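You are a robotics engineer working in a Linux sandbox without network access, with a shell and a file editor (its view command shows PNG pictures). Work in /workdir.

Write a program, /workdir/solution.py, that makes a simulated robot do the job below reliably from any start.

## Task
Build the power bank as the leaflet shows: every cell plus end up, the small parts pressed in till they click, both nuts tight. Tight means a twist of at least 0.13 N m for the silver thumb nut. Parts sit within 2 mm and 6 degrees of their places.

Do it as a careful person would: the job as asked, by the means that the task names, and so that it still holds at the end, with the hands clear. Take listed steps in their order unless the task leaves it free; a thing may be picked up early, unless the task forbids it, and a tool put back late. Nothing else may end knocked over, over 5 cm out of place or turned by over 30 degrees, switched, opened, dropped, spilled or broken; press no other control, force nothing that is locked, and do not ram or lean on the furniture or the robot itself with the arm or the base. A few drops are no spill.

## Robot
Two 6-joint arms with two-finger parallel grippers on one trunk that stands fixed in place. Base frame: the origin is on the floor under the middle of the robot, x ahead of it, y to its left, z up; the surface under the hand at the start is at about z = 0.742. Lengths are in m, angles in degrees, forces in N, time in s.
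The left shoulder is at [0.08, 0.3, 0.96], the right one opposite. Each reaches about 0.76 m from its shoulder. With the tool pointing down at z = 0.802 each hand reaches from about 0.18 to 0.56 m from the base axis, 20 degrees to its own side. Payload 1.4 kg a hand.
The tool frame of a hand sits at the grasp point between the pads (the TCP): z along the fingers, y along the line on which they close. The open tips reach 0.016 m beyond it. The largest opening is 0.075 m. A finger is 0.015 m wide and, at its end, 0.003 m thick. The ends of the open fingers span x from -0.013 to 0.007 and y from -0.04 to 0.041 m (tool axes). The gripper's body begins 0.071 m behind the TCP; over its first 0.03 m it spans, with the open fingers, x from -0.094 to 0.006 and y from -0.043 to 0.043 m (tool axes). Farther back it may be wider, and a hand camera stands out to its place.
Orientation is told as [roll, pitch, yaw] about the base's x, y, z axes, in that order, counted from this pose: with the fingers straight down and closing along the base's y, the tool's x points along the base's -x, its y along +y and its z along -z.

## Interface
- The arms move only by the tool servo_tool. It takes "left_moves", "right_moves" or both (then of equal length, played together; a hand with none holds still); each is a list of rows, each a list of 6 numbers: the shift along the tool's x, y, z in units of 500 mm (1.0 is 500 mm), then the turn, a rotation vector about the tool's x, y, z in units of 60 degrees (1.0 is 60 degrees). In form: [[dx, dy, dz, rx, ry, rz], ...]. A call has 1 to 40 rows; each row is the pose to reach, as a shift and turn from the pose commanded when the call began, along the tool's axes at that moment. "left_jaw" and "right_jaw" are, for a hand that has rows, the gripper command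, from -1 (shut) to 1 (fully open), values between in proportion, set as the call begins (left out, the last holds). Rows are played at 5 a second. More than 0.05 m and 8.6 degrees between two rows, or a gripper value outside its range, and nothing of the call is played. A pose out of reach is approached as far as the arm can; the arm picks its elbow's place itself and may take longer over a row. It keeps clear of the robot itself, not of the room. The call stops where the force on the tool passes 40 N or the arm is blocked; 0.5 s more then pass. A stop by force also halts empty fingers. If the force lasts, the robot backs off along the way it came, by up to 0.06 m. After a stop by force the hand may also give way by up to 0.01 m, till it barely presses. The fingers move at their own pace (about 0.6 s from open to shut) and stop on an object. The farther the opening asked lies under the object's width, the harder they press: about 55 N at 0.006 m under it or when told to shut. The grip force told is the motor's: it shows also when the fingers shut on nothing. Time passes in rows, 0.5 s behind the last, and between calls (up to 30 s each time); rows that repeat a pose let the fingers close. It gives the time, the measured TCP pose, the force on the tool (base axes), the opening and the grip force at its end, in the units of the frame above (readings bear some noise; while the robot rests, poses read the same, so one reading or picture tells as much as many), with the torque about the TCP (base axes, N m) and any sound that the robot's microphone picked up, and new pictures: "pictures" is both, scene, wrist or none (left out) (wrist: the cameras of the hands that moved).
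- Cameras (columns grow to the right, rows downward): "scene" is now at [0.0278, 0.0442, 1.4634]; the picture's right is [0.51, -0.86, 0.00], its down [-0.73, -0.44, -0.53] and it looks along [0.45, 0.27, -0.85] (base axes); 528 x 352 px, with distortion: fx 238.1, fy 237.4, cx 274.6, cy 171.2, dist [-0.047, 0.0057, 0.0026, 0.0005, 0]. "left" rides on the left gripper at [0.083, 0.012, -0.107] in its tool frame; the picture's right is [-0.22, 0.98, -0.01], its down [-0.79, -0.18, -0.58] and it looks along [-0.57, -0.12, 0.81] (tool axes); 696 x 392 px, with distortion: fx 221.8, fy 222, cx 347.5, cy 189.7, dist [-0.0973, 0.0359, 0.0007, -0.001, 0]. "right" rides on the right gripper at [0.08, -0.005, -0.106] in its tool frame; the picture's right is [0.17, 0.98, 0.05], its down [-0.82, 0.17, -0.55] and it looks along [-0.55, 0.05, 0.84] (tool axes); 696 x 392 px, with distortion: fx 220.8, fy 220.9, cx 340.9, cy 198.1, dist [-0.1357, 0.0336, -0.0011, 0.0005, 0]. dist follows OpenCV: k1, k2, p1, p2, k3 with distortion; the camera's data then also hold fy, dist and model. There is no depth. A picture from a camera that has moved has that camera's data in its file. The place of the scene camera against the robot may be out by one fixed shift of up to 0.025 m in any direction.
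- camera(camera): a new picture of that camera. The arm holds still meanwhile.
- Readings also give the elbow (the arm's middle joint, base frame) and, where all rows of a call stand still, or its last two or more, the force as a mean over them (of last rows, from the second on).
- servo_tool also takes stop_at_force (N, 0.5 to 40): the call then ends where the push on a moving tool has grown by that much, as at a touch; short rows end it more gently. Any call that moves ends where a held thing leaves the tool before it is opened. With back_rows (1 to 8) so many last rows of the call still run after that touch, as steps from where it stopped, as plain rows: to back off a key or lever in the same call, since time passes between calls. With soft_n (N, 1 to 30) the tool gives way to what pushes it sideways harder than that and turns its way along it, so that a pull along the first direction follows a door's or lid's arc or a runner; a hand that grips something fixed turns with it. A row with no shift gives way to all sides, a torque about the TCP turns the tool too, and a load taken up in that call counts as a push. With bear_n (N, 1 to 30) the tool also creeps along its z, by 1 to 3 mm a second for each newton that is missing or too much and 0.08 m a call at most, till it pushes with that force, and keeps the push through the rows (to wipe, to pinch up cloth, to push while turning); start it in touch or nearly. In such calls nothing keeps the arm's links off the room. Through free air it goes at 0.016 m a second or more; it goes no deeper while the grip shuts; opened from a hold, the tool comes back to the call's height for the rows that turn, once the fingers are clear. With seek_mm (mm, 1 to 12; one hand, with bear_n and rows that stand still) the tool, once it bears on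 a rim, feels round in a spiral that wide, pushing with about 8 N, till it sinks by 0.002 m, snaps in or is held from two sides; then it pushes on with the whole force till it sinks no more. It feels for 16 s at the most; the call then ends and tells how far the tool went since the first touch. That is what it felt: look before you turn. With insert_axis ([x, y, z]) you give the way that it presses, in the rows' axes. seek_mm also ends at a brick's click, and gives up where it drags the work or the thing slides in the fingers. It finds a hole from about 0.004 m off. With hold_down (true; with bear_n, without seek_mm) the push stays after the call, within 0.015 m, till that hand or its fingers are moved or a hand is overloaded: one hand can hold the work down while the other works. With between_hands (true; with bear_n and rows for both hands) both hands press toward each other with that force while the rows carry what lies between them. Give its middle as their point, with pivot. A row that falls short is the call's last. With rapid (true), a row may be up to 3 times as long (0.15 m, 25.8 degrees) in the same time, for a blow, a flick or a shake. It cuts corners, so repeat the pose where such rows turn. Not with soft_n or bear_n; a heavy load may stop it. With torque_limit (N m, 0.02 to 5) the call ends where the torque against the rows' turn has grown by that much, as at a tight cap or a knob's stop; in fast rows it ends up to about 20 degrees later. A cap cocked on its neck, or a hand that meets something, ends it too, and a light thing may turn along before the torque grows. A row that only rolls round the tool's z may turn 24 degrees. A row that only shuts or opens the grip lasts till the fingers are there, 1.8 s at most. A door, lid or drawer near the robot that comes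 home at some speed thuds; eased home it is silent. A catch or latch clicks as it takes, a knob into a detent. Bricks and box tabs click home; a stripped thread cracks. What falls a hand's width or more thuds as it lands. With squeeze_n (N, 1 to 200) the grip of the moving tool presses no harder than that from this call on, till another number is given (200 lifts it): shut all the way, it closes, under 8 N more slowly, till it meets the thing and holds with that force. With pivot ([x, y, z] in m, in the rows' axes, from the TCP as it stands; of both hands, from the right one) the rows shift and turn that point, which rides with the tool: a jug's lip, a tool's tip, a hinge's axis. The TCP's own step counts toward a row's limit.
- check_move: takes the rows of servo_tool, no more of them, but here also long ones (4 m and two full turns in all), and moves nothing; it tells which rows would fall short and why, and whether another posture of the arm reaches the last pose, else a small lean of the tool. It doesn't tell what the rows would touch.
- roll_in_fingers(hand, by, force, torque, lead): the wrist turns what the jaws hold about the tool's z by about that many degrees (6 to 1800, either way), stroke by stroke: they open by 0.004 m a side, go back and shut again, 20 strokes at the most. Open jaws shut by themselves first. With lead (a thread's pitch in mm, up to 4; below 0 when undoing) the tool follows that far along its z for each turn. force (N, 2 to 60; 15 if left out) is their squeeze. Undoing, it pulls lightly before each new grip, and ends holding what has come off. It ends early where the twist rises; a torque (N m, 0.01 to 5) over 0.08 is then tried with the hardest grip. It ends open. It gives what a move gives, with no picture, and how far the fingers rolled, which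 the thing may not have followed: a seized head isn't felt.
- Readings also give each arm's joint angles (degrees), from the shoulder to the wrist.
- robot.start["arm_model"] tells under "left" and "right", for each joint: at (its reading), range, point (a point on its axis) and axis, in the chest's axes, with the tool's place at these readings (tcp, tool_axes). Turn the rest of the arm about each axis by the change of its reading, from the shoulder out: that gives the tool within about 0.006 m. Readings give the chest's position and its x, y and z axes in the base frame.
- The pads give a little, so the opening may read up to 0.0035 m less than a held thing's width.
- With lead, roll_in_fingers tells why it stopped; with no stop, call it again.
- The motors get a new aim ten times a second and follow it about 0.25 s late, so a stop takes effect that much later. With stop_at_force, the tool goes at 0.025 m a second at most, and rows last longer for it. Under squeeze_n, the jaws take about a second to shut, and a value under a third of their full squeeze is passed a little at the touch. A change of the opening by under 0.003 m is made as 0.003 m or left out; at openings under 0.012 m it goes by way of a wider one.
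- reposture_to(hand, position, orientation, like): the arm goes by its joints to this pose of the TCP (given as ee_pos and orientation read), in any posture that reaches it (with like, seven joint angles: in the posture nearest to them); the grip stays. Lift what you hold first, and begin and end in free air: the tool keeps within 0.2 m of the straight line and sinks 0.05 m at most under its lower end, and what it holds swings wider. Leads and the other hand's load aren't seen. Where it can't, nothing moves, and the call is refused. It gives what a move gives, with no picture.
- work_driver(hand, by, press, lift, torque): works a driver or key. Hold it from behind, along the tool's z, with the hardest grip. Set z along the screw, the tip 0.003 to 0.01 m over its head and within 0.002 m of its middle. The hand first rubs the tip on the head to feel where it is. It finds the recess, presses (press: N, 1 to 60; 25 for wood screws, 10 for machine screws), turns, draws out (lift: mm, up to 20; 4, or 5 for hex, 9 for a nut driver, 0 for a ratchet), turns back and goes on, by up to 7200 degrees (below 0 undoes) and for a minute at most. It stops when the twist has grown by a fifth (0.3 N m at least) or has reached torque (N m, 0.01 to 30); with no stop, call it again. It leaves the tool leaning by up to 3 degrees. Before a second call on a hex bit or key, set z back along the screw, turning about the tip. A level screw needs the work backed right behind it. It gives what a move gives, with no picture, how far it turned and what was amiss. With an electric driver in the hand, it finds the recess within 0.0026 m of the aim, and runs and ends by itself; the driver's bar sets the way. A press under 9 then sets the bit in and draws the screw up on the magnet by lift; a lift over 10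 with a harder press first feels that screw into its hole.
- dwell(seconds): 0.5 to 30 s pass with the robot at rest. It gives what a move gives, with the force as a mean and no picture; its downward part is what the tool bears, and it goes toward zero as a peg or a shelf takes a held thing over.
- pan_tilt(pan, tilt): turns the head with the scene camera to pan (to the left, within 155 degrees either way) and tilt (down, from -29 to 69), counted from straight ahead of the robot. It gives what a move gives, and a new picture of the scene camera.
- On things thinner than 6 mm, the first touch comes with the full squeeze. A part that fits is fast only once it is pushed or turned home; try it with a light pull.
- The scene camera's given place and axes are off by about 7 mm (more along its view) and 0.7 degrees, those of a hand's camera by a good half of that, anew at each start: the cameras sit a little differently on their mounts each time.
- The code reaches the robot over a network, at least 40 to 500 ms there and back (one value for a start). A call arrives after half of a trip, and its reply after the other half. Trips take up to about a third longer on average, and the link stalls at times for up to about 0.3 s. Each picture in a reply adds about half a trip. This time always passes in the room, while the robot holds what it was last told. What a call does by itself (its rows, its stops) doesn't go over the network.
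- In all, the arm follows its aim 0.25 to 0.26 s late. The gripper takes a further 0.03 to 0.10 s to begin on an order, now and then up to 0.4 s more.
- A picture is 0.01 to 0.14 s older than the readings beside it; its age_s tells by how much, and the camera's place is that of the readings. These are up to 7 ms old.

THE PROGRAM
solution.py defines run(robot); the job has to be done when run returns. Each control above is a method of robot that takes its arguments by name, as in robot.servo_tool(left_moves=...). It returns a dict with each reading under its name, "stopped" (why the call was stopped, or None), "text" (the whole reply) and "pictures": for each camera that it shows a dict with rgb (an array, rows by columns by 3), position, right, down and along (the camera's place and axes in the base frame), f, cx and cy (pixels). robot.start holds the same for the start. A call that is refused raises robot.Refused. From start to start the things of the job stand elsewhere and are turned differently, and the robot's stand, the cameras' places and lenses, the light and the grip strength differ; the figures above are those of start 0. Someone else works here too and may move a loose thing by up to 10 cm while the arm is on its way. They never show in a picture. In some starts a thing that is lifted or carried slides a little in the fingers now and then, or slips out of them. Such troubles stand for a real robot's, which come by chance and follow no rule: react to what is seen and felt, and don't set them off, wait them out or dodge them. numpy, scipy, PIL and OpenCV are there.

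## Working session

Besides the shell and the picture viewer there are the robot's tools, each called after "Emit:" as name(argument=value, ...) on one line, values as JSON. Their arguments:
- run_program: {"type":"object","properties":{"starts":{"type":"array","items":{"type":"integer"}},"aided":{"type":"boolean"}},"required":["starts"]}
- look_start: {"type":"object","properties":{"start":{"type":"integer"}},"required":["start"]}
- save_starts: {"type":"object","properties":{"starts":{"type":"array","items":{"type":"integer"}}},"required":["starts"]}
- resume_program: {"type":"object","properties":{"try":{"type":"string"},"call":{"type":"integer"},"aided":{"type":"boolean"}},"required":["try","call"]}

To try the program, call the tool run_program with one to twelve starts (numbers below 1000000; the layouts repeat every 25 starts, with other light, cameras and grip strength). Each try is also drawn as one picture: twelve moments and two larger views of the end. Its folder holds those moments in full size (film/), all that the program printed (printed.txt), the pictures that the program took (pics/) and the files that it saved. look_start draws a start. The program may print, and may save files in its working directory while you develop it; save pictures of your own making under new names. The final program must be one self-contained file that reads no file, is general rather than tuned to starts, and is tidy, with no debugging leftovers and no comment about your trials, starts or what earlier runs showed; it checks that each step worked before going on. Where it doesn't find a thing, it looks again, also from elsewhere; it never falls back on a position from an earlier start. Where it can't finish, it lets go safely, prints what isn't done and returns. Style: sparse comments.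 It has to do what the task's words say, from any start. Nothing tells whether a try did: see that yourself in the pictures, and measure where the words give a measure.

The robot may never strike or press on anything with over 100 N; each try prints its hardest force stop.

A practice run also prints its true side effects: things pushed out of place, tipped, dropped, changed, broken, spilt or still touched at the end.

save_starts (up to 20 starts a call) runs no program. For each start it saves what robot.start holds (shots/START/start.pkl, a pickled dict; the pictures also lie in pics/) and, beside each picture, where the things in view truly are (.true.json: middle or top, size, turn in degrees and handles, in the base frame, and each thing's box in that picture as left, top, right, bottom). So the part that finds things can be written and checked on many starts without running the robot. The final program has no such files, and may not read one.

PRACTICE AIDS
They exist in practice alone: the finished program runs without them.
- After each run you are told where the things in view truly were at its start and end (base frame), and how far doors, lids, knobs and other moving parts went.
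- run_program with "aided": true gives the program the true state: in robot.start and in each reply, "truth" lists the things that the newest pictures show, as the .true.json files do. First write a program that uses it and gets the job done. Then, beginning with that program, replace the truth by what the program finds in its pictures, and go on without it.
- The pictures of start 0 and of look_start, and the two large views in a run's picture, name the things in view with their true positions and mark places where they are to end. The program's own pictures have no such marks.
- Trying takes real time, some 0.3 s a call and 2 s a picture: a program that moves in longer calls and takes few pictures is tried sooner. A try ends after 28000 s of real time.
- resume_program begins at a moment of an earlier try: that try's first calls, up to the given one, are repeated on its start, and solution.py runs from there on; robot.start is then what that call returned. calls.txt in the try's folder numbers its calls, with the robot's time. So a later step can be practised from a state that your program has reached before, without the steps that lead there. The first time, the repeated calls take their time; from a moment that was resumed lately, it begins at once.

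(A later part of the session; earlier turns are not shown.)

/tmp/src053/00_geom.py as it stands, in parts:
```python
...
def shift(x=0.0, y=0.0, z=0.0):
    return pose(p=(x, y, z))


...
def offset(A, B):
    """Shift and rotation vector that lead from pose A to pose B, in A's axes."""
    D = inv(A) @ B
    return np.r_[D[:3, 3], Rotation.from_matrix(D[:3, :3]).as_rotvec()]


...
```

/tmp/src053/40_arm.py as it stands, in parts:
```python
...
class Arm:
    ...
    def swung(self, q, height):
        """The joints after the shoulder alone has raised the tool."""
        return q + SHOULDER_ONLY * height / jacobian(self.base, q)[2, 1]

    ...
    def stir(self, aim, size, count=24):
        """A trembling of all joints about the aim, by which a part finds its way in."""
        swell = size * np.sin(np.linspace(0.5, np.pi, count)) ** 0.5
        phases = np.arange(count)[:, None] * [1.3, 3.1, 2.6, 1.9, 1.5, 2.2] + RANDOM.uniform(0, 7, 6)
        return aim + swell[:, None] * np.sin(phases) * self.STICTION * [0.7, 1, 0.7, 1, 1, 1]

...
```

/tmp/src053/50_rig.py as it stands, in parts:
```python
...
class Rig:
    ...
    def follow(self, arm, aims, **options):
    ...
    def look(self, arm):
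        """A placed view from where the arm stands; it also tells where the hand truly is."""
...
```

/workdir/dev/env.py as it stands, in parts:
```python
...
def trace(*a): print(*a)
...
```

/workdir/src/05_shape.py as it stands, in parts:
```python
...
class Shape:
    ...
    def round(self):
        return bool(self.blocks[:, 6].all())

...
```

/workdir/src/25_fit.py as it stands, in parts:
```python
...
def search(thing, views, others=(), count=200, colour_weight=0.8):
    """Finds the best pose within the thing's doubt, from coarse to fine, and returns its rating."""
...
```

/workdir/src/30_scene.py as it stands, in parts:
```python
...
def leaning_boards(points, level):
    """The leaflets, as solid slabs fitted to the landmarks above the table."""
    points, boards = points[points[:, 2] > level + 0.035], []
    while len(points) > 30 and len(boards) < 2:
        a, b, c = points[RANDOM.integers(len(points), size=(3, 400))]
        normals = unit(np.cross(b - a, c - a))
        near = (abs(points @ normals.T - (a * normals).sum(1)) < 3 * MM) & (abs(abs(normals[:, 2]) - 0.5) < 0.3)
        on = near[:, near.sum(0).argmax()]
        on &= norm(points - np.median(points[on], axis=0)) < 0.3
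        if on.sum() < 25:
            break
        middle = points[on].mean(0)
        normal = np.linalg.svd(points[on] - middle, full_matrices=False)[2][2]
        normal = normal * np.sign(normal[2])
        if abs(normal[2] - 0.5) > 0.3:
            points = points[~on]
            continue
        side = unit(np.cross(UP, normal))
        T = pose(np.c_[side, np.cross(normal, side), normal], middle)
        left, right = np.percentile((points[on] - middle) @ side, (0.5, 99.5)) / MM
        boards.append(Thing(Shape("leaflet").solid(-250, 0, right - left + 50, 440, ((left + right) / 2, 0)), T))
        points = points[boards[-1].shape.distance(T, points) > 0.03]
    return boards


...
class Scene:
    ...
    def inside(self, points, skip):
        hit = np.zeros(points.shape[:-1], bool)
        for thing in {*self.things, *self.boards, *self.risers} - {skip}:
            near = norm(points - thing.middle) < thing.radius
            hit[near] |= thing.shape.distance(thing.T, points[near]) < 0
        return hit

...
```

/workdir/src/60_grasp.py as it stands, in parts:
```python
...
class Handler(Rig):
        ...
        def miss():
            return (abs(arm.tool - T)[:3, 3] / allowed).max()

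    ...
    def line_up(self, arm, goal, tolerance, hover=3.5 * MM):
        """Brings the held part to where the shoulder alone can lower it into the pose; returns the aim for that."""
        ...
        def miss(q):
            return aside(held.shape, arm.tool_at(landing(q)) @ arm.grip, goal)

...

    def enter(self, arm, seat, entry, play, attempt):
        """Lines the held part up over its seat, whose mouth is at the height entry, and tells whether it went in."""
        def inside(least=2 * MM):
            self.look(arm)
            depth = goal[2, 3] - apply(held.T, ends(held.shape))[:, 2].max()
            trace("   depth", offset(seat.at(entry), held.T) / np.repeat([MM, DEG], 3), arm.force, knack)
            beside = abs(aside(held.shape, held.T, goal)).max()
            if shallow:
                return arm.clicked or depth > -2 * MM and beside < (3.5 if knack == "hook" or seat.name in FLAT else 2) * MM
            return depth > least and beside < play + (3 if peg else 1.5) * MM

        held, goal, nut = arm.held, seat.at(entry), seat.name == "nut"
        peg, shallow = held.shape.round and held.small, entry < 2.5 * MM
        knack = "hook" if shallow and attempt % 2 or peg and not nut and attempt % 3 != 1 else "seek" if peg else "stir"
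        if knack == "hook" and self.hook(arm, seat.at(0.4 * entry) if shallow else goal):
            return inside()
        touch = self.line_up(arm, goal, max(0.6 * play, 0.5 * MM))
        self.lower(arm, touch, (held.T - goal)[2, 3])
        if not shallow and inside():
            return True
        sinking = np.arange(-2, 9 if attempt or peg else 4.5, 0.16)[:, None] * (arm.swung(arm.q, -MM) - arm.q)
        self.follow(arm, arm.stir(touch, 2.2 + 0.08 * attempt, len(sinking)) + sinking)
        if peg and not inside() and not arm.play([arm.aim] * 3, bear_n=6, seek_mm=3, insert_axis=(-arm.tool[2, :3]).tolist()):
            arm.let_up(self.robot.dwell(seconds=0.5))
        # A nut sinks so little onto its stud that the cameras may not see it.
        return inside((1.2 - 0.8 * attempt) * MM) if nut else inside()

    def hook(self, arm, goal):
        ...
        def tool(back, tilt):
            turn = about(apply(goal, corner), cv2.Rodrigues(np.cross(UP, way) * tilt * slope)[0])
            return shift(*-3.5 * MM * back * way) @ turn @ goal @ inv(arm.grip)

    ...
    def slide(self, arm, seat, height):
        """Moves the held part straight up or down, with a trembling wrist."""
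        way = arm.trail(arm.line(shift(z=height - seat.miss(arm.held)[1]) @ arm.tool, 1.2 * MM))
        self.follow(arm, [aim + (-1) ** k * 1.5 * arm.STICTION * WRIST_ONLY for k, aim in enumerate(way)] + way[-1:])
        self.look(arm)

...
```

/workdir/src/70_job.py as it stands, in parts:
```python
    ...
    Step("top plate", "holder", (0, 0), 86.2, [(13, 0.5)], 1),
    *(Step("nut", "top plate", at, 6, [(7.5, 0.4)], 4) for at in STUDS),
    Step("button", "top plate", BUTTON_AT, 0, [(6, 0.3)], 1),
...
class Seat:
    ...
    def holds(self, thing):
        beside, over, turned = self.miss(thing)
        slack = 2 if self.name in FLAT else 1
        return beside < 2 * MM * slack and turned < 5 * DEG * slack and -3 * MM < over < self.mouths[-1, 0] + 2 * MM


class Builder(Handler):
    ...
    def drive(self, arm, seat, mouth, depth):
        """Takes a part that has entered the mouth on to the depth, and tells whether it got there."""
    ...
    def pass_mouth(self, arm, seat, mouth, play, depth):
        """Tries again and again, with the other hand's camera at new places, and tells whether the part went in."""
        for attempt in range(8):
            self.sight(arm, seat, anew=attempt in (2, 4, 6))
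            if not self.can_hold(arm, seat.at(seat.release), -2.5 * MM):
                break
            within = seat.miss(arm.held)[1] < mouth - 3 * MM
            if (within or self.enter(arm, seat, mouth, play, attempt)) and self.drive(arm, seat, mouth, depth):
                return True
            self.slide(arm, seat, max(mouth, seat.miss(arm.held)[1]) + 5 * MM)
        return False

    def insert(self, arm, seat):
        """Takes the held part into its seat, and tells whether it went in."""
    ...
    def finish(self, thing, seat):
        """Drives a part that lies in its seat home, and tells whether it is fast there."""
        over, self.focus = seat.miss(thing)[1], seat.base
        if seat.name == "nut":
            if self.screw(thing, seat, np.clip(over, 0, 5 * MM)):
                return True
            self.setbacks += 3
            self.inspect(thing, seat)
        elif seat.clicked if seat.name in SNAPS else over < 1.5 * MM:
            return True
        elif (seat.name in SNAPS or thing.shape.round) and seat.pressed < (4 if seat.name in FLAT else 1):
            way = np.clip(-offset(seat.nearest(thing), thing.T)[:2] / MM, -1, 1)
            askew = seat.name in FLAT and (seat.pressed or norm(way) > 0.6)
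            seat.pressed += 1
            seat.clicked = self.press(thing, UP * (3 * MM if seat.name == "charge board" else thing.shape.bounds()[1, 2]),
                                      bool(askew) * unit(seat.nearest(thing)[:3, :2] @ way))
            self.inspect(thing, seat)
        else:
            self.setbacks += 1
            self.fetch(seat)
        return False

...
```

```bash
cd /workdir && for s in 300 304 306 309 320; do echo == $s; awk '/ADV 14/{p=1} /ADV 16/{p=0} p' runs/053_start$s/trace.txt | grep -E "depth|driven|inspect" | cut -c1-130; done
```

```text
== 300
711    depth [ 0.22  0.52 -2.    0.43  0.01  0.18] [-0.6  1.1  1.2] seek
714    driven 0.3 4.8 1.2
718   inspect nut [-0.26 -0.15  4.62 -1.31 -0.64 -0.56] [61, 59, 49] 0.61 0
800    depth [-0.34 -0.68 -2.47 -0.09  0.68  0.41] [-2.7  0.7  2.8] seek
803    driven 0.4 4.3 1.3
807   inspect nut [ 0.09 -0.75  4.28 -1.03 -2.41  1.11] [63, 61, 52] 0.63 0
== 304
1153    depth [ 0.3   0.02 -1.35 -0.02  0.15  0.34] [-1.6 -0.9  0.7] seek
1157    depth [ 0.53  0.48 -1.57  0.24  0.49  0.19] [-0.3  0.8  2. ] seek
1161    depth [ 1.5  -0.8  -1.83 -3.09 -2.34 -0.65] [0.2 0.3 3.4] seek
1168    driven 0.9 4.7 1.8
1172   inspect nut [ 1.26 -0.61  4.7  -2.99 -0.25  0.07] [42, 41, 35] 0.42 0
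1302    depth [ 0.91 -0.42 -2.23  0.26  0.05  0.25] [-2.9 -2.1  0. ] seek
1309    driven 0.4 4.6 2.0
1313   inspect nut [ 0.42 -0.07  4.42 -0.22  2.13 -1.48] [67, 64, 54] 0.67 0
== 306
914    depth [-0.36  0.04 -1.98 -0.5   0.3   0.23] [-1.8  0.3  1.2] seek
918    depth [-0.62 -0.03 -2.    0.03  0.56 -0.9 ] [-4.7  0.9  0.3] seek
918    depth [-0.62 -0.03 -2.    0.03  0.56 -0.9 ] [-4.7  0.9  0.3] seek
921    driven 3.3 6.7 0.8
925   inspect nut [-0.01  0.59  4.54  1.58  0.23 -0.73] [60, 51, 45] 0.6 0
== 309
1133    depth [-0.84 -0.31 -1.19 -0.2   0.13  0.05] [-3.1 -3.6 -0.1] seek
1137    depth [-1.09 -0.01 -1.07 -0.22  0.25 -0.11] [0.9 1.2 1.3] seek
1141    depth [-0.33  0.88 -1.11  3.45 -2.09  0.37] [0.8 1.2 2.1] seek
1162    depth [-0.85 -1.02 -0.28 -0.05  0.22 -0.23] [-2.6 -1.6 -0.8] seek
1166    depth [-0.45  0.04 -1.05  0.09  0.01  0.03] [-2.8 -1.  -2.8] seek
1170    depth [ 0.79  2.59 -1.23  4.79 -2.57  0.57] [1.3 0.8 2.6] seek
1180    driven 0.6 5.0 0.2
1184   inspect nut [-0.25 -0.05  5.19 -0.76 -2.49  0.84] [38, 37, 32] 0.38 0
1374    depth [-0.78 -0.2  -0.23  0.06  0.05 -0.14] [-0.3  0.7 -0.6] seek
1378    depth [-0.57  0.02 -0.12  0.22  0.21 -0.07] [ 0.8 -0.3 -0.3] seek
1382    depth [-0.2  -0.25 -0.33 -0.49 -0.77  0.24] [3.4 1.8 0.1] seek
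1409    depth [ 0.06  1.45  0.03 -0.48 -0.02  0.22] [-0.6 -0.1 -3.1] seek
1413    depth [ 0.5   0.82 -0.44 -0.51 -0.08  0.04] [ 1.   1.1 -4.1] seek
1417    depth [ 0.77 -0.73 -2.5  -1.36 -1.56 -0.84] [ 1.7  1.7 -0.2] seek
1420    driven 0.8 5.5 1.6
1424   inspect nut [-1.11 -0.33  5.44 -3.54 -0.13 -0.26] [48, 45, 38] 0.48 0
== 320
1006    depth [ 0.93 -0.13 -0.34 -0.77  0.13  0.  ] [-2.8 -1.8  1.3] seek
1010    depth [-0.81 -0.26 -1.75 -0.52  0.67  0.02] [-0.8  0.1  0.2] seek
1014    depth [ 1.63 -2.73 -1.04 -4.46 -5.11 -1.52] [-0.6  0.1  2.3] seek
1061    depth [ 0.32  0.37 -1.95  0.02  0.09  0.14] [-6.3  4.3 -0.2] seek
1065    depth [ 0.14  0.44 -1.89  0.15  0.24 -0.12] [-3.   1.6 -0.2] seek
1069    depth [ 2.79 -0.66 -1.98 -2.11 -5.72 -0.07] [-0.8  0.   0.6] seek
1072    driven 1.2 5.3 2.6
1076   inspect nut [ 2.71 -0.35  4.02 -0.71 -1.78 -0.22] [33, 34, 28] 0.34 0
1083   inspect nut [-0.08  0.55  5.24 -0.95 -0.33  0.08] [39, 38, 31] 0.39 0
1292    depth [ 0.11  0.6  -1.98  0.02  0.    0.09] [2.4 1.8 2.1] seek
1296    depth [ 0.1  -0.14 -2.17 -0.19  0.18  0.08] [-1.8 -0.8  3. ] seek
1296    depth [ 0.1  -0.14 -2.17 -0.19  0.18  0.08] [-1.8 -0.8  3. ] seek
1299    driven 0.2 4.9 0.9
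1303   inspect nut [-0.05  0.25  4.91 -0.27 -1.65 -0.25] [49, 47, 39] 0.49 0
```

```bash
cd /workdir && python - <<'E'
import sys
sys.path.insert(0,'dev'); from ed import *
sub("right - left + 50","right - left + 24")
sub('''    def enter(self, arm, seat, entry, play, attempt):''','''    def rummage(self, arm, touch, depth, attempt):
        sinking = np.arange(-2, depth / MM, 0.16)[:, None] * (arm.swung(arm.q, -MM) - arm.q)
        self.follow(arm, arm.stir(touch, 2.2 + 0.08 * attempt, len(sinking)) + sinking)

    def thread(self, arm, seat, entry, attempt):
        """Feels with the nut's face for the top of the stud, and tells whether the nut then sinks onto the stud."""
        def lower(goal, tolerance, beyond):
            touch = self.line_up(arm, goal, tolerance)
            self.lower(arm, touch, (arm.held.T - goal)[2, 3] + beyond)
            return touch

        def height():
            self.look(arm)
            trace("   depth", offset(seat.at(entry), arm.held.T) / np.repeat([MM, DEG], 3), arm.force, "thread")
            return seat.miss(arm.held)[1]

        def lifts():
            return any(self.slide(arm, seat, top + lift) or height() > top + 0.7 * MM for lift in (5 * MM, 8 * MM))

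        lower(shift(*5 * MM * (-1) ** attempt * arm.tool[:2, 1]) @ seat.at(entry), 1.2 * MM, 5 * MM)
        top = height()
        if not lifts():
            return True
        if abs(top - entry) > 3.5 * MM:
            return False
        touch = lower(shift(*RANDOM.normal(0, 0.15 * MM * attempt, 2)) @ seat.at(top), 0.5 * MM, 2.2 * MM)
        if height() > top - 1.5 * MM:
            self.rummage(arm, touch, 9 * MM, attempt)
        return height() < top - 1.1 * MM or not lifts()

    def enter(self, arm, seat, entry, play, attempt):''')
sub('''        held, goal, nut = arm.held, seat.at(entry), seat.name == "nut"
''','''        held, goal = arm.held, seat.at(entry)
''')
sub("or peg and not nut and attempt % 3 != 1","or peg and attempt % 3 != 1")
sub('''        sinking = np.arange(-2, 9 if attempt or peg else 4.5, 0.16)[:, None] * (arm.swung(arm.q, -MM) - arm.q)
        self.follow(arm, arm.stir(touch, 2.2 + 0.08 * attempt, len(sinking)) + sinking)
''','''        self.rummage(arm, touch, (9 if attempt or peg else 4.5) * MM, attempt)
''')
sub('''        # A nut sinks so little onto its stud that the cameras may not see it.
        return inside((1.2 - 0.8 * attempt) * MM) if nut else inside()
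''','''        return inside()
''')
sub("def inside(least=2 * MM):","def inside():")
sub("return depth > least and","return depth > 2 * MM and")
sub("[(7.5, 0.4)], 4)","[(6.8, 0.4)], 4)")
sub("slack = 2 if self.name in FLAT else 1",'slack = 2 if self.name in (*FLAT, "nut") else 1')
sub('''            within = seat.miss(arm.held)[1] < mouth - 3 * MM
            if (within or self.enter(arm, seat, mouth, play, attempt)) and self.drive(arm, seat, mouth, depth):
                return True
''','''            if seat.name == "nut":
                entered = self.thread(arm, seat, mouth, attempt)
            else:
                within = seat.miss(arm.held)[1] < mouth - 3 * MM
                entered = (within or self.enter(arm, seat, mouth, play, attempt)) and self.drive(arm, seat, mouth, depth)
            if entered:
                return True
''')
E
awk '/ADV 14/{p=1} /ADV 16/{p=0} p' runs/053_start310/trace.txt | grep -E "ADV|depth|driven|inspect|gauge|TROUBLE" | cut -c1-190 | head -60
```

```text
1123 ADV 14 nut t 2942 cpu 247
1136    gauge [ 0.16 -0.36  0.1  -0.14 -0.49  0.36] [45] 0.78 None
1136 ADV 14 nut t 2980 cpu 248
1141    gauge [-3.32  2.16  1.28  1.86  3.45  0.43] [49, 40] 0.73 (array([ 0.22, -1.09,  0.29]), 0.85, [54, 56], np.float64(0.28))
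1142 TROUBLE the left arm fell short 
1142 ADV 14 nut t 2997 cpu 249
1143 ADV 14 nut t 3005 cpu 249
1147    gauge [-2.07  1.    0.66 -0.14  0.8   0.48] [35, 28] 0.53 (array([-0.27,  0.05, -0.11]), 0.84, [54, 63], np.float64(0.32))
1153    depth [ 0.32 -0.44 -1.12  0.19 -0.32 -0.05] [-6.2  3.5  0.3] seek
1157    depth [ 0.37 -0.88 -1.31  0.44 -0.49 -0.09] [ 0.1 -1.1  3.7] seek
1161    depth [ 1.25 -1.63 -2.67 -2.84 -2.8   0.77] [-1.6  1.2  1. ] seek
1164    gauge [ 2.34 -1.53  0.26  0.65  0.88  0.23] [32, 28] 0.74 (array([ 0.66,  0.06, -0.62]), 0.85, [48, 56], np.float64(0.32))
1164    driven 6.9 3.8 3.5
1167    gauge [ 3.96 -2.35  0.25  1.45  2.15 -0.06] [29, 27] 0.43 (array([-0.09, -1.59,  0.16]), 0.72, [45, 51], np.float64(0.32))
1167    gauge [ 3.8  -2.2   0.41  0.84  2.03  0.55] [29, 28] 0.4 (array([-0.02, -0.15,  0.04]), 0.74, [43, 47], np.float64(0.32))
1167    driven 8.3 4.0 1.5
1173    gauge [-10.69   7.41   2.11   6.19   9.48  -0.12] [33, 37] 0.28 (array([ 0.39, -2.03, -0.5 ]), 0.62, [53, 91], np.float64(0.23))
1199    depth [ 2.35 -2.    3.66 -0.49 -1.88  0.4 ] [-3.  -1.5 -1. ] seek
1203    depth [ 20.5  -13.42  25.5   -5.11  -5.45   3.51] [ 0.3 -0.3 -0.5] seek
1207    depth [ 22.99 -22.27   1.57 -14.13  -9.09   6.69] [-0.4  0.3  0.7] seek
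1212    gauge [-1.98  1.04  0.34  2.32  2.52  0.07] [26, 25] 0.35 (array([ 1.  , -0.22, -0.68]), 0.16, [60, 90], np.float64(0.24))
1220    depth [ 0.17 -0.15 -0.92 -0.13  0.06  0.18] [-2.7  1.9  2.2] seek
1224    depth [-0.6  -2.05 -1.09 -0.22 -0.04  0.05] [-0.2  0.1  0.7] seek
1228    depth [-0.23 -9.82 -0.78 -6.2  -4.2   1.33] [-0.5 -0.5 -0.1] seek
1234    gauge [-1.98  2.03  3.53 11.76 20.6  -0.89] [32, 34] 0.48 (array([-0.21,  0.67, -1.6 ]), 0.19, [59, 65], np.float64(0.36))
1242    depth [ 0.24 -1.07  0.17  0.08 -0.23 -0.04] [-1.9  1.8  1.7] seek
1246    depth [ 0.72 -0.17 -0.25  0.19 -0.71  0.33] [-0.2  0.3  1.8] seek
1250    depth [ 2.4  -7.82 -0.07 -6.34 -2.67  4.39] [ 1.6 -3.   0. ] seek
1253    gauge [ -0.68  -0.59 -13.69  -1.26  -1.63  -0.06] [17, 24] 0.18 (array([-0.46,  0.15, -0.83]), 0.24, [0, 65], np.float64(0.36))
1253    gauge [ 13.3   -7.02   3.59 -11.71 -21.46  -0.25] [18, 26] 0.52 (array([-0.37,  0.3 , -0.41]), 0.26, [18, 51], np.float64(0.37))
1253    driven 18.3 13.9 29.5
1259    gauge [11.18 -5.25  2.22 -5.41 -9.84  0.29] [23, 37] 0.56 (array([ 0.31,  0.48, -0.42]), 0.15, [63, 42], np.float64(0.29))
1265    depth [-0.25 -0.64 -0.15 -0.17 -0.02 -0.09] [-0.4  0.6  2.2] seek
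1269    depth [ 0.86 -1.21 -0.47 -0.54 -0.43  0.48] [-0.6  0.4  2.4] seek
1273    depth [ 2.41 -6.92  0.51 -6.44 -3.85  1.84] [-0.4  0.4 -0.2] seek
1276    gauge [ 1.73 -0.1  -0.06 -2.18 -3.24  0.27] [43, 35] 0.73 (array([ 0.5 , -0.29,  0.79]), 0.16, [80, 45], np.float64(0.29))
1282    depth [ 0.35  0.04 -1.74 -0.13 -0.09  0.12] [-1.   0.9  0.9] seek
1286    depth [ 1.89 -0.05 -2.21 -0.02 -0.46  0.41] [-0.8  1.2  1.3] seek
1286    depth [ 1.89 -0.05 -2.21 -0.02 -0.46  0.41] [-0.8  1.2  1.3] seek
1293    gauge [-1.63  0.34 -0.6   0.23 -0.85 -1.06] [32, 25] 0.54 (array([-0.6 ,  0.1 ,  0.15]), 0.14, [59, 48], np.float64(0.28))
1293    driven 3.0 4.8 2.6
1297   inspect nut [ -1.46  -5.24   6.1   -1.12 -10.2   -1.21] [27, 40, 42] 0.42 0
1297 ADV 14 nut t 3434 cpu 259
1319    gauge [ 0.02 -0.15 -0.29 -0.05  0.21  0.03] [55] 0.99 None
1319 ADV 14 nut t 3477 cpu 260
1324    gauge [-0.99  0.32  0.55  0.21  1.55  0.15] [53, 45] 0.87 (array([ 0.09,  0.42, -0.66]), 0.17, [38, 37], np.float64(0.19))
1331    depth [ 1.01 -0.61  0.34 -0.54  0.1   0.19] [-2.4  2.   3. ] seek
1335    depth [-0.29 -2.43 -0.37 -0.57  0.23 -0.02] [-1.2  0.1  2.7] seek
1339    depth [ 0.68 -3.54 -0.39 -2.18 -4.54 -0.73] [-4.4  1.6  0.6] seek
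1344    gauge [ 0.45  0.05  0.01  0.03 -4.08 -0.25] [40, 33] 0.81 (array([-1.67, -1.37, -1.18]), 0.2, [34, 50], np.float64(0.23))
1350    depth [ 0.66 -0.01 -0.63 -0.12  0.25  0.08] [ 2.4 -0.9  2.4] seek
1354    depth [-2.55  0.51 -1.53  0.14  1.06  0.22] [-1.3  0.3  1.4] seek
1358    depth [-1.93 -0.67 -4.16 -2.13 -1.97 -0.26] [1.4 0.4 2.2] seek
1359    gauge [-0.49  0.2   0.82 -1.36 -3.86  0.05] [40, 37] 0.8 (array([ 0.27,  0.88, -0.9 ]), 0.23, [35, 52], np.float64(0.23))
1359    driven 4.5 3.7 3.9
1366    gauge [-1.71  0.39  1.89 -1.34 -3.67 -0.42] [52, 44] 0.88 (array([ 0.25, -0.07, -1.29]), 0.23, [34, 0], np.float64(0.28))
1377    depth [ 0.6  -0.63  1.16  0.04 -0.05 -0.08] [-3.9  0.6  3.4] seek
1381    depth [ 0.25 -0.26  1.02  0.26  0.1  -0.11] [ 0.9 -0.6  4.1] seek
1385    depth [ 1.92 -1.71  0.79 -0.74 -2.51 -1.07] [-1.6  0.5  2.3] seek
1392    gauge [-0.62  0.32  1.07 -0.39 -4.42  0.77] [46, 39] 0.79 (array([0.81, 0.05, 0.75]), 0.21, [34, 55], np.float64(0.22))
```

```bash
cd /workdir && cat /tmp/cx.py; cat dev/det.py; cat /tmp/smoke.py; cat dev/env.py; cat dev/rec.py
```

```text
import time
ims=[]
for arg in sys.argv[1:]:
    run,n,name=arg.split(':');n=int(n);t=Try(run);b=t.state(n);s=b.scene;b.setbacks=1
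    for sh in s.shapes.values(): sh.showing=1
    x=max(s.loose(name),key=lambda x:b.remoteness(x.middle));t0=time.time();r=b.choose_coax(x)
    if len(r)==1: print(arg,r);continue
    c,arm,tools,end,f=r;way=unit((end-x.T)[:3,3])
    print(arg,round(b.remoteness(x.middle),3),'cost',round(c,1),arm.side,((end-x.T)[:2,3]/MM).round(),f,'way in tool',(way@tools[0,:3,:3]).round(2),'lean',round(np.arccos(-tools[0,2,2])/DEG),(arm.joints(tools[0])/DEG).round(),round(b.remoteness(end[:3,3]),3),round(time.time()-t0),flush=True)
from rv import *
import time
for run in sys.argv[1:]:
    try: t=Try(run);b=t.state(0);t.X
    except Exception as e: print(run,'skip');continue
    sc=b.scene;vs=t.views(b,0,t.marks[0]);m=Mosaic(vs,*sc.AREA);t0=time.time();old=list(sc.things)
    sc.things=[x for x in sc.things if x.shape.name in('holder','jig')];o=[]
    env.trace=lambda *a:a[0]=='found' and o.append([x[1] for x in a[1]])
    f=sc.find_parts(m)+sc.find_parts(m,any_lie=True)
    tr={k:[t.where(x) for x in t.truth(k[:4].strip(),0,t.marks[0])] for k in('nut','port block')}
    bad=[(x.shape.name,round(float(x.rating),2)) for x in f if min([norm(x.middle-p) for p in tr.get(x.shape.name,[y.middle for y in old if y.shape.name==x.shape.name])]+[1])>.008]
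    print(run,'BAD',bad,sc.missing(),[x[-2:] for x in o[9:]],round(time.time()-t0),flush=True)
from rv import *
import fake
def mk(run,call):
    r=fake.Fake();t=Try(run);b=state(f'{t.dir}/st/{max(m for m in t.marks if m<=call)}.pkl',r);r.bind(b);b.__class__=Builder;b.setbacks=0
    b.confirm=lambda *a,**k:None;b.gauge=lambda *a,**k:None
    return r,b
loud('plan','coax','make way','miss','trim','gap','twist','shunt')
r,b=mk('048.206',933)
try: b.fetch(Seat(STEPS[13],b.scene))
except Trouble as e: print('T',e)
r,b=mk('048.204',470)
try: b.fetch(Seat(STEPS[7],b.scene))
except Trouble as e: print('T',e)
r,b=mk('048.217',950);s=Seat(STEPS[14],b.scene);n=next(filter(s.holds,b.scene.loose('nut')));loud('twist','stroke');r.width=.018
a,p=b.choose_stroke(n);print(a.side,len(p),(a.joints(n.T@p)[:,2]/DEG).round())
loud('x');print(b.screw(n,s,.002),r.n)
for run,st in (('049.209',10),('049.221',16),('049.221',9),('049.221',14)):
    L=open(Try(run).dir+'/trace.txt').read().split('\n');n=[int(l.split()[0]) for l in L if f'ADV {st} ' in l][1]
    r,b=mk(run,n);s=b.seat;a=next(a for a in b.arms if a.held);r.width=a.width;loud('depth')
    b.travel(a,a.joints(s.at(s.hover)@inv(a.grip)));b.look(a)
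    for k in (0,1): print(run,n,b.enter(a,s,*s.mouths[0],k))
import sys,glob,time,pickle,os
os.environ['OMP_NUM_THREADS']=os.environ['OPENBLAS_NUM_THREADS']='1'
sys.path.insert(0,'/workdir/dev');sys.path.insert(0,'/workdir')
def trace(*a): print(*a)
for _f in sorted(glob.glob('/workdir/src/*.py')): exec(compile(open(_f).read(),_f,'exec'))
np.set_printoptions(precision=2,suppress=True,linewidth=200)
from data import load,gn,scatter
import lib0
def survey_views(run):
    L=load(run);cal={}
    for h in('left','right'):
        cal[h]=Calibration(lib0.BASE[h],inv(lib0.readT(h,L[0]))@camera_pose(L[0]['pictures'][h]))
    V=[View(d['pictures'][h],cal[h],lib0.readq(h,d),d[h+'_finger_gap']) for d in L[1:] for h in d['pictures'] if h!='scene']
    return L,cal,V
def dense(s):
    L,cal,V=survey_views(f'/workdir/runs/{s}');f=f'/workdir/runs/{s}/dense.pkl'
    if not os.path.exists(f):
        z=rough_alignment([v for v in V if v.eye[2]>0.95][::2])
        for v in V: v.T=v.calibration.camera(v.q)[0]
        M=Landmarks()
        for rnd in range(2):
            for i,v in enumerate(V[rnd::2]):
                O=sorted(V,key=lambda o:norm(o.eye-v.eye))[1:16]
                M.extend(v,O,UP,z+np.arange(-0.02,0.03,0.002))
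                if rnd:
                    n=rot(2,-6*DEG)@rot(1,-58*DEG)@UP;M.extend(v,O,n,n@[0.72,0,z]+np.arange(-0.08,0.08,0.003))
            M.refine(V);M.refine(V)
        pickle.dump(([v.T for v in V],{h:cal[h].values for h in cal}),open(f,'wb'))
    Ts,vals=pickle.load(open(f,'rb'))
    for v,T in zip(V,Ts): v.T=T
    for h in cal: cal[h].values=vals[h]
    return L,cal,V
def ortho(V,T,w,h,res,n=12,minc=0.4,gamma=1.0):
    """median picture of the plane z=0 of frame T; x right, y up"""
    gx,gy=np.meshgrid(np.arange(-w/2,w/2,res),np.arange(h/2,-h/2,-res));G=apply(T,np.stack([gx,gy,0*gx],-1));c=T[:3,3]
    sc=[(unit(v.eye-c)@T[:3,2])/norm(v.eye-c)*((v.room(v.project(G[::20,::20]))>0).mean()>0.9)*(unit(v.eye-c)@T[:3,2]>minc) for v in V]
    S=[]
    for i in np.argsort(sc)[::-1][:n]:
        if sc[i]<=0 and S: break
        v=V[i];uv=v.project(G);a=sample(v.rgb,uv,cv2.INTER_CUBIC).astype('f')*(150/np.median(v.rgb[v.free>0][::20],0));a[v.room(uv)==0]=np.nan;S.append(a)
    return (255*np.clip(np.nan_to_num(np.nanmean(S,0))/255,0,1)**gamma).astype(np.uint8)[...,::-1].copy()
def ticks(im,res,step=5):
    H,W=im.shape[:2]
    for k in range(-40,41):
        d=k*step*MM/res;l=9 if k%2==0 else 4
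        for a,b in(((W/2+d,0),(W/2+d,l)),((W/2+d,H),(W/2+d,H-l)),((0,H/2+d),(l,H/2+d)),((W,H/2+d),(W-l,H/2+d))): cv2.line(im,tuple(int(round(x)) for x in a),tuple(int(round(x)) for x in b),(0,0,255) if k==0 else (0,255,255))
    return im
def sheet(ims,out,width=1500):
    x=y=hh=0;M=np.zeros((4000,width,3),np.uint8)
    for im in ims:
        h,w=im.shape[:2]
        if x+w>width: x,y,hh=0,y+hh+2,0
        M[y:y+h,x:x+w]=im;x+=w+2;hh=max(hh,h)
    cv2.imwrite(out,M[:y+hh])
def lookat(v,c,w,h,res,gamma=0.7,im=None):
    """re-projects a view onto an upright virtual camera looking at c; returns picture and projector"""
    z=unit(np.array(c)-v.eye);x=unit(np.cross(z,UP));y=np.cross(z,x);d=norm(c-v.eye)
    gx,gy=np.meshgrid(np.arange(-w/2,w/2,res),np.arange(-h/2,h/2,res));uv=v.project(c+gx[...,None]*x+gy[...,None]*y)
    a=sample(v.rgb,uv,cv2.INTER_CUBIC).astype('f')*(150/np.median(v.rgb[v.free>0][::20],0));a[((uv<0)|(uv>v.lens.size)).any(-1)]=0
    def pr(P):
        Q=np.asarray(P)-v.eye;return (np.stack([Q@x,Q@y],-1)*d/(Q@z)[...,None]+[w/2,h/2])/res
    return (255*np.clip(a/255,0,1)**gamma).astype(np.uint8)[...,::-1].copy(),pr
NAMES={'black top plate':'top plate','blue charge board':'charge board','green round cell':'green cell','pink round cell':'pink cell','silver thumb nut':'nut','square lamp chip':'lamp chip','teal case sleeve':'sleeve','white port block':'port block','yellow contact plate':'contact plate','white lamp dome':'dome','red push button':'button'}
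def show(v,things,others=(),px=240,gamma=0.7,w=None,c=None,aspect=0.8):
    t=things[0];w=w or 2.3*t.radius;im,pr=lookat(v,t.middle if c is None else c,w,w*aspect,w/px,gamma)
    for t,col in zip(things,[(0,0,255),(0,255,0),(255,0,255)]*9):
        for u in pr(apply(t.T,outline(v,t,{*others,*things})[0])):
            if 0<=u[0]<im.shape[1]-1 and 0<=u[1]<im.shape[0]-1: im[int(u[1]):int(u[1])+2,int(u[0]):int(u[0])+2]=col
    return im
def measure(pairs,others):
    """pairs: (thing, views); prints corrections of each rim and line"""
    sh=pairs[0][0].shape;E=sh.edges.copy();ids={t:i for i,t in enumerate(dict.fromkeys(sh.tags))};sh.edges[:,7]=np.sign(E[:,7])*[ids[t]+1 for t in sh.tags];R={}
    for thing,views in pairs:
        for v in views:
            P,Tn,W=outline(v,thing,others)
            if len(P)<4: continue
            uv,n,f,su,pl=edge_offsets(v,thing.T,P,Tn,2.5);pull=(v.slopes(apply(thing.T,P),sh.scale*thing.T[:3,:3].T)@n[...,None])[...,0]
            for t,i in ids.items():
                k=W==i+1;p=P[k]/sh.scale
                if t[0]=='rim': o=np.cross(Tn[k],UP);J=np.c_[pull[k],(pull[k]*o)[:,:2]/2]
                else: o=unit(np.cross(Tn[k],np.cross(p-t[1:4],Tn[k])))*(t[7]>0);J=np.c_[pull[k],(pull[k]*o).sum(1)/2,0*f[k]]
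                R.setdefault(t,[]).append(np.c_[J,f[k],(su*pl)[k],pl[k]])
    sh.edges=E
    for t,a in R.items():
        a=np.concatenate(a);x=np.zeros(5)
        if a[:,6].sum()<5: continue
        for it in range(15): r=a[:,5]-a[:,:5]@x;w=a[:,6]/(1+(r/0.4)**2);x=np.linalg.solve((a[:,:5].T*w)@a[:,:5]+0.3*np.eye(5),(a[:,:5].T*w)@a[:,5])
        print(' ',t[0],*[f'{z:g}' for z in t[1:]],'|',*[f'{z:.1f}' for z in x],'ok %.2f'%(a[abs(r)<.5,6].sum()/a[:,7].sum()))
def compare(sc,truth):
    """rigidly aligns truth to the found things; prints misses"""
    A=[(NAMES[t['name']],np.array(t['centre']),t) for t in truth if t['name'] in NAMES];X=np.eye(4)
    for tol in(0.05,0.02,0.008,0.005):
        P=[]
        for n,c,t in A:
            m=min(sc.named(n),key=lambda a:norm(a.middle-apply(X,c)),default=None);P.append((c,m.middle if m else c+1,m))
        a,b=np.array([p[0] for p in P]),np.array([p[1] for p in P]);k=norm(apply(X,a)-b)<tol
        R=Rotation.align_vectors(b[k]-b[k].mean(0),a[k]-a[k].mean(0))[0].as_matrix();X=pose(R,b[k].mean(0)-R@a[k].mean(0))
    e=(b-apply(X,a))/MM;z0=min(t['foot_top_z'][0] for t in truth);sz=[t['size'][0] for t in truth if t['name']=='black top plate']
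    bad=[(n,np.round(d).tolist()) for (n,c,t),d in zip(A,e) if norm(d)>3.5]+[(n,'yaw') for (n,c,t),p in zip(A,P) if p[2] and n in('top plate','contact plate','charge board') and abs(wrap(heading(p[2].T)-t['yaw']*DEG))>0.1]
    print('  tilt',X[:2,2]/DEG,'level %.1f'%((sc.level-apply(X,[*sc.holder.T[:2,3],z0])[2])/MM),'size %.1f'%(116*sc.holder.shape.scale/MM),sz,'rms',e[k].std(0),'BAD',bad,'missing',[n for n,c in {'rack':1,**PARTS}.items() if len(sc.named(n))<c])
    return X
def save(b,name):
    r=b.robot;b.calls=r.n
    for o in [b]+b.arms: o.robot=None
    pickle.dump(b,open(name+'.pkl','wb'));print('SAVED',name,'call',r.n)
    for o in [b]+b.arms: o.robot=r
def restore(f,robot=None,cls=None):
    b=pickle.load(open(f'/workdir/runs/{f}.pkl','rb'))
    for o in [b]+b.arms: o.robot=robot
    if robot: robot.n=getattr(b,'calls',164)
    for n,s in make_shapes().items():
        o=b.scene.shapes.setdefault(n,s);sc=o.scale;o.__dict__=dict(s.__dict__,scale=sc)
    b.arms[1].partner,b.arms[0].partner=b.arms
    for a in b.arms: a.__dict__.setdefault("sure_grip",a.grip)
    b.scene.__dict__.setdefault("mistaken",[])
    if cls: b.__class__=cls
    return b
def snap(b,ts,ims,w=.13,px=300):
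    for a in b.arms: ims.append(show(b.look(a),ts,b.scene.things,px,w=w))
    sheet(ims,'/workdir/v/a.png')
def placed(b,run,calls=None):
    """the hand pictures of a run, placed by the landmarks of state b: {call: view}"""
    out={}
    for d in load(f'/workdir/runs/{run}',False)[1:]:
        for a in b.arms:
            if a.side in d['pictures'] and (calls is None or d['n'] in calls):
                p=d['pictures'][a.side];p['rgb']=cv2.imread(p['file'])[...,::-1].copy();a.read(d)
                v=View(p,a.calibration,a.reading,a.gap);v.mask_hand(2);b.scene.landmarks.place(v);v.side=a.side;out[d['n']]=v
    return out
Thing.reviewed=False;Rig.focus=None
import json,os
class Rec:
    """logs every call of the robot"""
    def __init__(s,robot):
        s._r=robot;s.start=robot.start;s.Refused=robot.Refused;s._f=open('log.jsonl','w');s.n=0;s.truth=robot.start.get('truth');s.tag=''
        s._note('start',{},robot.start)
    def _note(s,name,kw,r):
        d={k:v for k,v in r.items() if k not in('pictures','arm_model')};d.update(call=name,n=s.n,kw=kw,pics=list(r.get('pictures') or []),tag=s.tag)
        if r.get('truth'): s.truth=r['truth']
        if 'left_joint angles' in r and 'right_joint angles' in r: s.last=d
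        s._f.write(json.dumps(d,default=lambda a:a.tolist())+'\n');s._f.flush()
    def __getattr__(s,name):
        f=getattr(s._r,name)
        def g(**kw):
            r=f(**kw);s.n+=1;s._note(name,kw,r);return r
        return g
    def tr(s,key):
        return ' '.join(f"[{' '.join(str(round(1000*x)) for x in t['centre'])} z{round(1000*t['foot_top_z'][0])}-{round(1000*t['foot_top_z'][1])} T{t['tilt']} y{t['yaw']:.0f}]" for t in s.truth or [] if key in t['name'])
```

```bash
cd /workdir && cat src/25_fit.py | cut -c1-200; grep -n "def move_stack" -A14 src/30_scene.py
```

```text
# ---------------------------------------------------------------- fitting shapes to pictures

def nudges(twists):
    return pose(Rotation.from_rotvec(twists[:, 3:]).as_matrix(), twists[:, :3])


def blockers(view, thing, others):
    """The solids of all that may stand between the camera and the thing."""
    sight, planes = thing.middle - view.eye, [view.hands]
    for other in others:
        along = np.clip((other.middle - view.eye) @ sight / (sight @ sight), 0, 1)
        if other is not thing and norm(view.eye + along * sight - other.middle) < other.radius + along * thing.radius:
            planes.append(other.shape.planes(other.T) - [0, 0, 0, 0.3 * MM])
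    return np.concatenate(planes)


def outline(view, thing, others):
    """The edge points that the view should show, in the thing's frame, with their directions and weights."""
    points, tangents, weights = thing.shape.edges_seen(thing.T, view.eye)
    world = apply(thing.T, points)
    k = (view.room(view.project(world)) > 1) & ~hidden(view.eye, world, blockers(view, thing, others))
    return points[k], tangents[k], weights[k]


def across(view, T, points, tangents):
    uv = view.project(apply(T, points))
    along = unit(view.project(apply(T, points + 0.2 * MM * tangents)) - uv)
    return uv, along[..., ::-1] * [1, -1]


def edge_offsets(view, T, points, tangents, reach):
    """For each edge point: its pixel, the normal there, and how far along it the picture's edge lies."""
    uv, normals = across(view, T, points, tangents)
    along, steps = normals[:, ::-1] * [1, -1], np.arange(-reach - 1, reach + 1.1, 0.5)
    taps = uv[:, None, None] + steps[:, None, None] * normals[:, None, None] + [[-1], [0], [1]] * along[:, None, None]
    colours = sample(view.tone, taps, cv2.INTER_CUBIC)
    profile = colours.mean(2)
    slope = norm(profile[:, 2:] - profile[:, :-2])
    before, peak, after, steps = slope[:, :-2], slope[:, 1:-1], slope[:, 2:], steps[2:-2]
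    contrast = peak / (profile[:, 2:-2].mean(2) + 0.25)
    valid = (peak > before) & (peak >= after) & (contrast > 0.03)
    valid &= peak > 0.7 * norm(colours[:, 2:-2, 2] - colours[:, 2:-2, 0])
    # A picture's edge belongs to the nearest of the shape's edges.
    apart = points - points[:, None]
    lengthwise = (apart * tangents[:, None]).sum(-1)
    gaps = uv @ normals.T - (uv * normals).sum(1)
    beside = ((abs(uv @ along.T - (uv * along).sum(1)) < 2.5).T & (abs(normals @ normals.T) > 0.9)
              & (norm(apart) ** 2 - lengthwise ** 2 > (0.9 * MM) ** 2))
    left, right = (np.where(beside & (side * gaps.T > 0), side * gaps.T, 99).min(1, initial=99) for side in (-1, 1))
    merit = valid * contrast / (contrast + 0.1) * np.exp(-(steps / reach) ** 2)
    merit *= (steps > -left[:, None] / 2) & (steps < right[:, None] / 2)
    k = np.arange(len(uv)), merit.argmax(1)
    found = steps[k[1]] + 0.25 * (after[k] - before[k]) / np.maximum(2 * peak[k] - after[k] - before[k], 1e-6)
    sureness = (merit[k] > 0) * contrast[k] / (contrast[k] + 0.06)
    return uv, normals, np.where(merit[k] > 0, found, 0), sureness, np.clip(np.minimum(left, right) / 2 - 0.8, 0.05, 1)


def fit(things, views, others=(), reaches=(3, 2, 1.5), loose_views=False, rescale=False):
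    """Moves the things, and the views if they are loose, within their doubt till the edges agree."""
    bodies = list(things) + (list(views) if loose_views else [])
    starts, size = [body.T for body in bodies], 6 * len(bodies)
    prior = linalg.block_diag(*[np.linalg.inv(body.cov) for body in bodies], 1e3 if rescale else 1e14)
    for reach in reaches:
        groups = []
        for thing, view in itertools.product(things, views):
            points, tangents, weights = outline(view, thing, {*others, *things})
            if len(points) > 3:
                uv, normals, found, sureness, plain = edge_offsets(view, thing.T, points, tangents, reach)
                groups.append((thing, view, points / thing.shape.scale, uv + normals * found[:, None], normals,
                               weights * plain, sureness))
        for _ in range(3):
            H = prior.copy()
            g = prior @ np.r_[np.concatenate([offset(start, body.T) for start, body in zip(starts, bodies)]), 0]
            tally = {thing: np.array([0, 1e-9]) for thing in things}
            for thing, view, points, goals, normals, weights, sureness in groups:
                world = apply(thing.T, points * thing.shape.scale)
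                error = ((view.project(world) - goals) * normals).sum(1)
                pull = (view.slopes(world, MM * np.eye(3)) @ normals[..., None])[..., 0] / MM
                J = np.zeros((len(error), size + 1))
                J[:, -1] = (pull * (world - thing.T[:3, 3])).sum(1)
                for body, sign in ((thing, 1), (view, -1))[:1 + loose_views]:
                    own, k = sign * pull @ body.T[:3, :3], 6 * bodies.index(body)
                    J[:, k:k + 6] = np.c_[own, np.cross(apply(inv(body.T), world), own)]
                w = weights * sureness / (1 + (3 * error / reach) ** 2)
                w /= 0.25 ** 2 * (1 + w.sum() / 40)
                H, g = H + (J.T * w) @ J, g + (J.T * w) @ error
                tally[thing] += (weights * (sureness > 0) * (abs(error) < 0.8)).sum(), weights.sum()
            step = -np.linalg.solve(H, g)
            for body, twist in zip(bodies, step[:size].reshape(-1, 6)):
                body.T = body.T @ nudge(twist)
            for shape in {thing.shape for thing in things} if rescale else ():
                shape.scale *= 1 + step[-1]
    for k, thing in enumerate(things):
        thing.agreement, thing.seen = tally[thing][0] / tally[thing][1], tally[thing][1]
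        thing.scatter = np.sqrt(np.diag(np.linalg.inv(H))[6 * k:6 * k + 6])


def likeness(thing, views, others, colour_weight=0.8):
    """A function that rates poses near the thing's present one by edges and colours."""
    sights = []
    for view in views:
        planes, spots = blockers(view, thing, others), {}
        for colour, points in thing.shape.spots_seen(thing.T, view.eye).items():
            world = apply(thing.T, points)
            shown = (view.room(view.project(world)) > 0) & ~hidden(view.eye, world, planes)
            if shown.any():
                spots[colour] = points[shown]
        points, tangents, weights = outline(view, thing, others)
        few = np.s_[::len(points) // 90 + 1]
        sights.append((view, points[few], tangents[few], weights[few] ** 2, spots))

    def rate(poses, slack):
        edges, total, colours = np.zeros(len(poses)), 8.0, collections.defaultdict(list)
        for view, points, tangents, weights, spots in sights:
            uv, normals = across(view, poses, points, tangents)
            x, y = normals[..., 0], normals[..., 1]
            field = sample(view.edge_field(slack * view.lens.f[0] / norm(thing.middle - view.eye)), uv)
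            edges += np.clip(field[..., 0] * (x * x - y * y) + field[..., 1] * 2 * x * y, 0, 1) @ weights
            total += weights.sum() * thing.shape.showing
            for colour, points in spots.items():
                colours[colour].append(view.shows(colour, view.project(apply(poses, points))))
        shares = [(shown.sum(1) + 1) / (shown.shape[1] + 1.3) for shown in map(np.hstack, colours.values())] or [0]
        return edges / total * (1 - colour_weight * (1 - np.prod(shares, axis=0) ** (1 / len(shares))))

    return rate


def search(thing, views, others=(), count=200, colour_weight=0.8):
    """Finds the best pose within the thing's doubt, from coarse to fine, and returns its rating."""
    rate, root = likeness(thing, views, others, colour_weight), np.linalg.cholesky(thing.cov)
    slack = max(norm(root[:3]).max(), 0.7 * thing.radius * norm(root[3:]).max())
    best, spread = np.zeros((1, 6)), 1.0
    while True:
        trials = np.r_[best, best[RANDOM.integers(len(best), size=count)] + spread * RANDOM.normal(size=(count, 6))]
        ratings = rate(thing.T @ nudges(trials @ root.T), 0.6 * slack * spread)
        best = trials[np.argsort(0.003 * norm(trials) ** 2 - ratings)[:count // 20]]
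        spread *= 0.55
        if slack * spread < 0.3 * MM:
            break
    thing.T = thing.T @ nudge(root @ best[0])
    return rate(thing.T[None], 0)[0]


def anchor(view, thing, others):
    """Corrects the pose of a view that shows few landmarks by a thing whose place is known."""
    trial, seen = Thing(thing.shape, thing.T), inv(thing.T) @ view.T
    trial.cov = adjoint(seen) @ view.cov @ adjoint(seen).T * (1 + 20 / (1 + view.support))
    if view.support < 12 and search(trial, [view], others, 400) > 0.3:
        view.T = thing.T @ inv(trial.T) @ view.T
    fit([Thing(thing.shape, thing.T).doubt(0.2, 0.1, 0.01, 0.2)], [view], others, loose_views=True)


def best_views(views, thing, count):
    box = thing.corners
    worth = np.array([(view.room(view.project(box)) > 0).mean() ** 2 * view.lens.f[0] / norm(view.eye - thing.middle)
                      for view in views])
    ways, chosen = unit(np.array([view.eye for view in views]) - thing.middle), []
    while len(chosen) < count and worth.max() > 0:
        chosen.append(views[worth.argmax()])
        worth = worth * np.minimum(norm(ways - ways[worth.argmax()]) / 0.6, 1) ** 0.3
    return chosen


def polarity(cell, views, others):
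    """Votes for the cell's top being its plus end, which has a reddish spot in a white ring; the other end is plain."""
    shifts, votes = np.array(list(itertools.product(np.arange(-2, 2.1, 0.8), repeat=3))) * [1, 1, 2], 0.0
    for view, end in itertools.product(views, (1, -1)):
        pattern = np.r_[1.2 * compass(4), 5.7 * compass(8)] + (32.5 + 32.5 * end) * UP
        disc, discs = (apply(cell.T, cell.shape.scale * (pattern + by)) for by in (0, shifts[:, None]))
        size = end * unit(view.eye - disc[0]) @ cell.T[:3, 2] * view.lens.f[0] * MM / norm(view.eye - disc[0])
        if size > 0.42 and view.room(view.project(disc)).all() and not hidden(view.eye, disc, blockers(view, cell, others)).any():
            tint = np.log(sample(view.tone, view.project(discs)) + 0.06) @ [1, -1.5, 0]
            votes += end * size * np.clip(10 * (tint[:, :4].mean(1) - tint[:, 4:].max(1)).max() - 1.7, -1, 2)
    return votes
199:    def move_stack(self, base, before):
200-        for thing in self.stack:
201-            if thing is not base:
202-                thing.T = base.T @ inv(before) @ thing.T
203-
204-    def neighbours(self, thing, room=0.015):
205-        return [t for t in self.loose() if t is not thing and t.shape.distance(t.T, thing.middle) < thing.radius + room]
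206-
207-    def is_real(self, thing):
208-        """Whether the thing rests on something, and is neither a picture on a leaflet nor one that is known already."""
209-        lift = -thing.reach(-UP) - self.level
210-        return ((lift < 16 * MM or self.clearance(moved(thing.T, thing.shape.balls()), [thing, *self.boards], False) < 6 * MM)
211-                and all(board.shape.distance(board.T, thing.middle - (0.05 if thing.small and lift > 3 * MM else 0.028) * board.T[:3, 2])
212-                        > -0.025 for board in self.boards)
213-                and all(norm(t.middle - thing.middle) > 0.01 for t in self.named(thing.shape.name) if t is not thing))
```

```bash
cd /workdir && python - <<'E'
import glob,re,collections,numpy as np
A=collections.defaultdict(list)
for f in sorted(glob.glob('runs/05[0-9]_start*/trace.txt')+glob.glob('runs/049_start*/trace.txt')):
    st=None
    for l in open(f):
        m=re.search(r'ADV (\d+)',l)
        if m: st=int(m[1])
        m=re.search(r'gauge.*array\(\[(.*?)\]\), ([\d.]+)',l)
        if m: A[max(st,7)].append((float(m[2]),f[5:17],l.split()[0]))
for k,v in sorted(A.items()):
    a=np.array([x[0] for x in v]);print(k,len(a),np.percentile(a,[0,1,5,25,50]).round(2),collections.Counter(x[1] for x in v if x[0]<0.4))
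E
(dev/r "053.319:661:port block" "049.219:700:port block" < /tmp/cx.py) 2>&1 | tail
```

```text
053.319:661:port block 0.675 cost 29.4 left [-23. -87.] 2.5 way in tool [-0.82  0.13  0.56] lean 59 [-16.  69.  71. -13.  33.  98.] 0.66 19
049.219:700:port block 0.553 cost 4.6 right [-19.   5.] 1.2 way in tool [ 0.14 -0.95 -0.26] lean 16 [  3.  66.  57.  40.  -1. 100.] 0.528 3Traceback (most recent call last):
  File "<stdin>", line 9, in <module>
TypeError: '>' not supported between instances of 'int' and 'NoneType'
```

```bash
cd /workdir && python - <<'E'
import glob,re,collections,numpy as np
A=collections.defaultdict(list)
for f in sorted(glob.glob('runs/05[0-9]_start*/trace.txt')+glob.glob('runs/049_start*/trace.txt')):
    st=0
    for l in open(f):
        m=re.search(r'ADV (\d+)',l)
        if m: st=int(m[1])
        m=re.search(r'gauge.*array\(\[(.*?)\]\), ([\d.]+)',l)
        if m: A[max(st,7)].append((float(m[2]),f[5:17],l.split()[0]))
for k,v in sorted(A.items()):
    a=np.array([x[0] for x in v]);print(k,len(a),np.percentile(a,[0,1,5,25,50]).round(2),dict(collections.Counter(x[1] for x in v if x[0]<0.45)))
E
grep -nE "ADV 11|coax" runs/053_start319/trace.txt | head -8 | cut -c1-150;  grep -nE "ADV 11|coax" runs/049_start219/trace.txt | head -4| cut -c1-150; grep -nE "ADV 11|coax" runs/053_start300/trace.txt | head -4| cut -c1-150
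```

```text
7 815 [0.57 0.62 0.67 0.74 0.78] {}
8 61 [0.27 0.31 0.61 0.69 0.72] {'053_start301': 2}
9 38 [0.66 0.68 0.72 0.78 0.82] {}
10 199 [0.15 0.16 0.21 0.3  0.57] {'049_start204': 65, '049_start212': 1}
11 29 [0.52 0.52 0.54 0.58 0.61] {}
12 86 [0.47 0.5  0.53 0.65 0.72] {}
13 47 [0.37 0.41 0.47 0.62 0.74] {'053_start300': 1}
14 87 [0.11 0.14 0.16 0.65 0.8 ] {'053_start303': 1, '053_start310': 16}
15 42 [0.63 0.65 0.73 0.78 0.84] {}
16 36 [0.67 0.68 0.71 0.78 0.8 ] {}
17 20 [0.72 0.72 0.74 0.75 0.8 ] {}
361:654 ADV 11 port block t 1609 cpu 149
365:654 ADV 11 port block t 1609 cpu 261
368:661 ADV 11 port block t 1667 cpu 263
371:661 coax port block left [ 66.71  13.67 -16.22   0.     0.     0.  ] [-24.07  75.75  43.66  23.52   7.87  96.47] 38 0.628
373:672 ADV 11 port block t 1701 cpu 270
377:679 ADV 11 port block t 1730 cpu 275
381:692 ADV 11 port block t 1795 cpu 282
384:699 ADV 11 port block t 1824 cpu 284
381:639 ADV 11 port block t 1721 cpu 148
386:642 ADV 11 port block t 1738 cpu 152
389:649 ADV 11 port block t 1767 cpu 155
405:675 ADV 11 port block t 1835 cpu 159
300:543 ADV 11 port block t 1258 cpu 116
303:543 coax port block left [-51.49  30.8    0.49   0.     0.     0.  ] [-23.93  76.92  45.18  15.86   9.32 102.58] 44 0.634
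305:556 ADV 11 port block t 1301 cpu 121
308:563 ADV 11 port block t 1331 cpu 124
```

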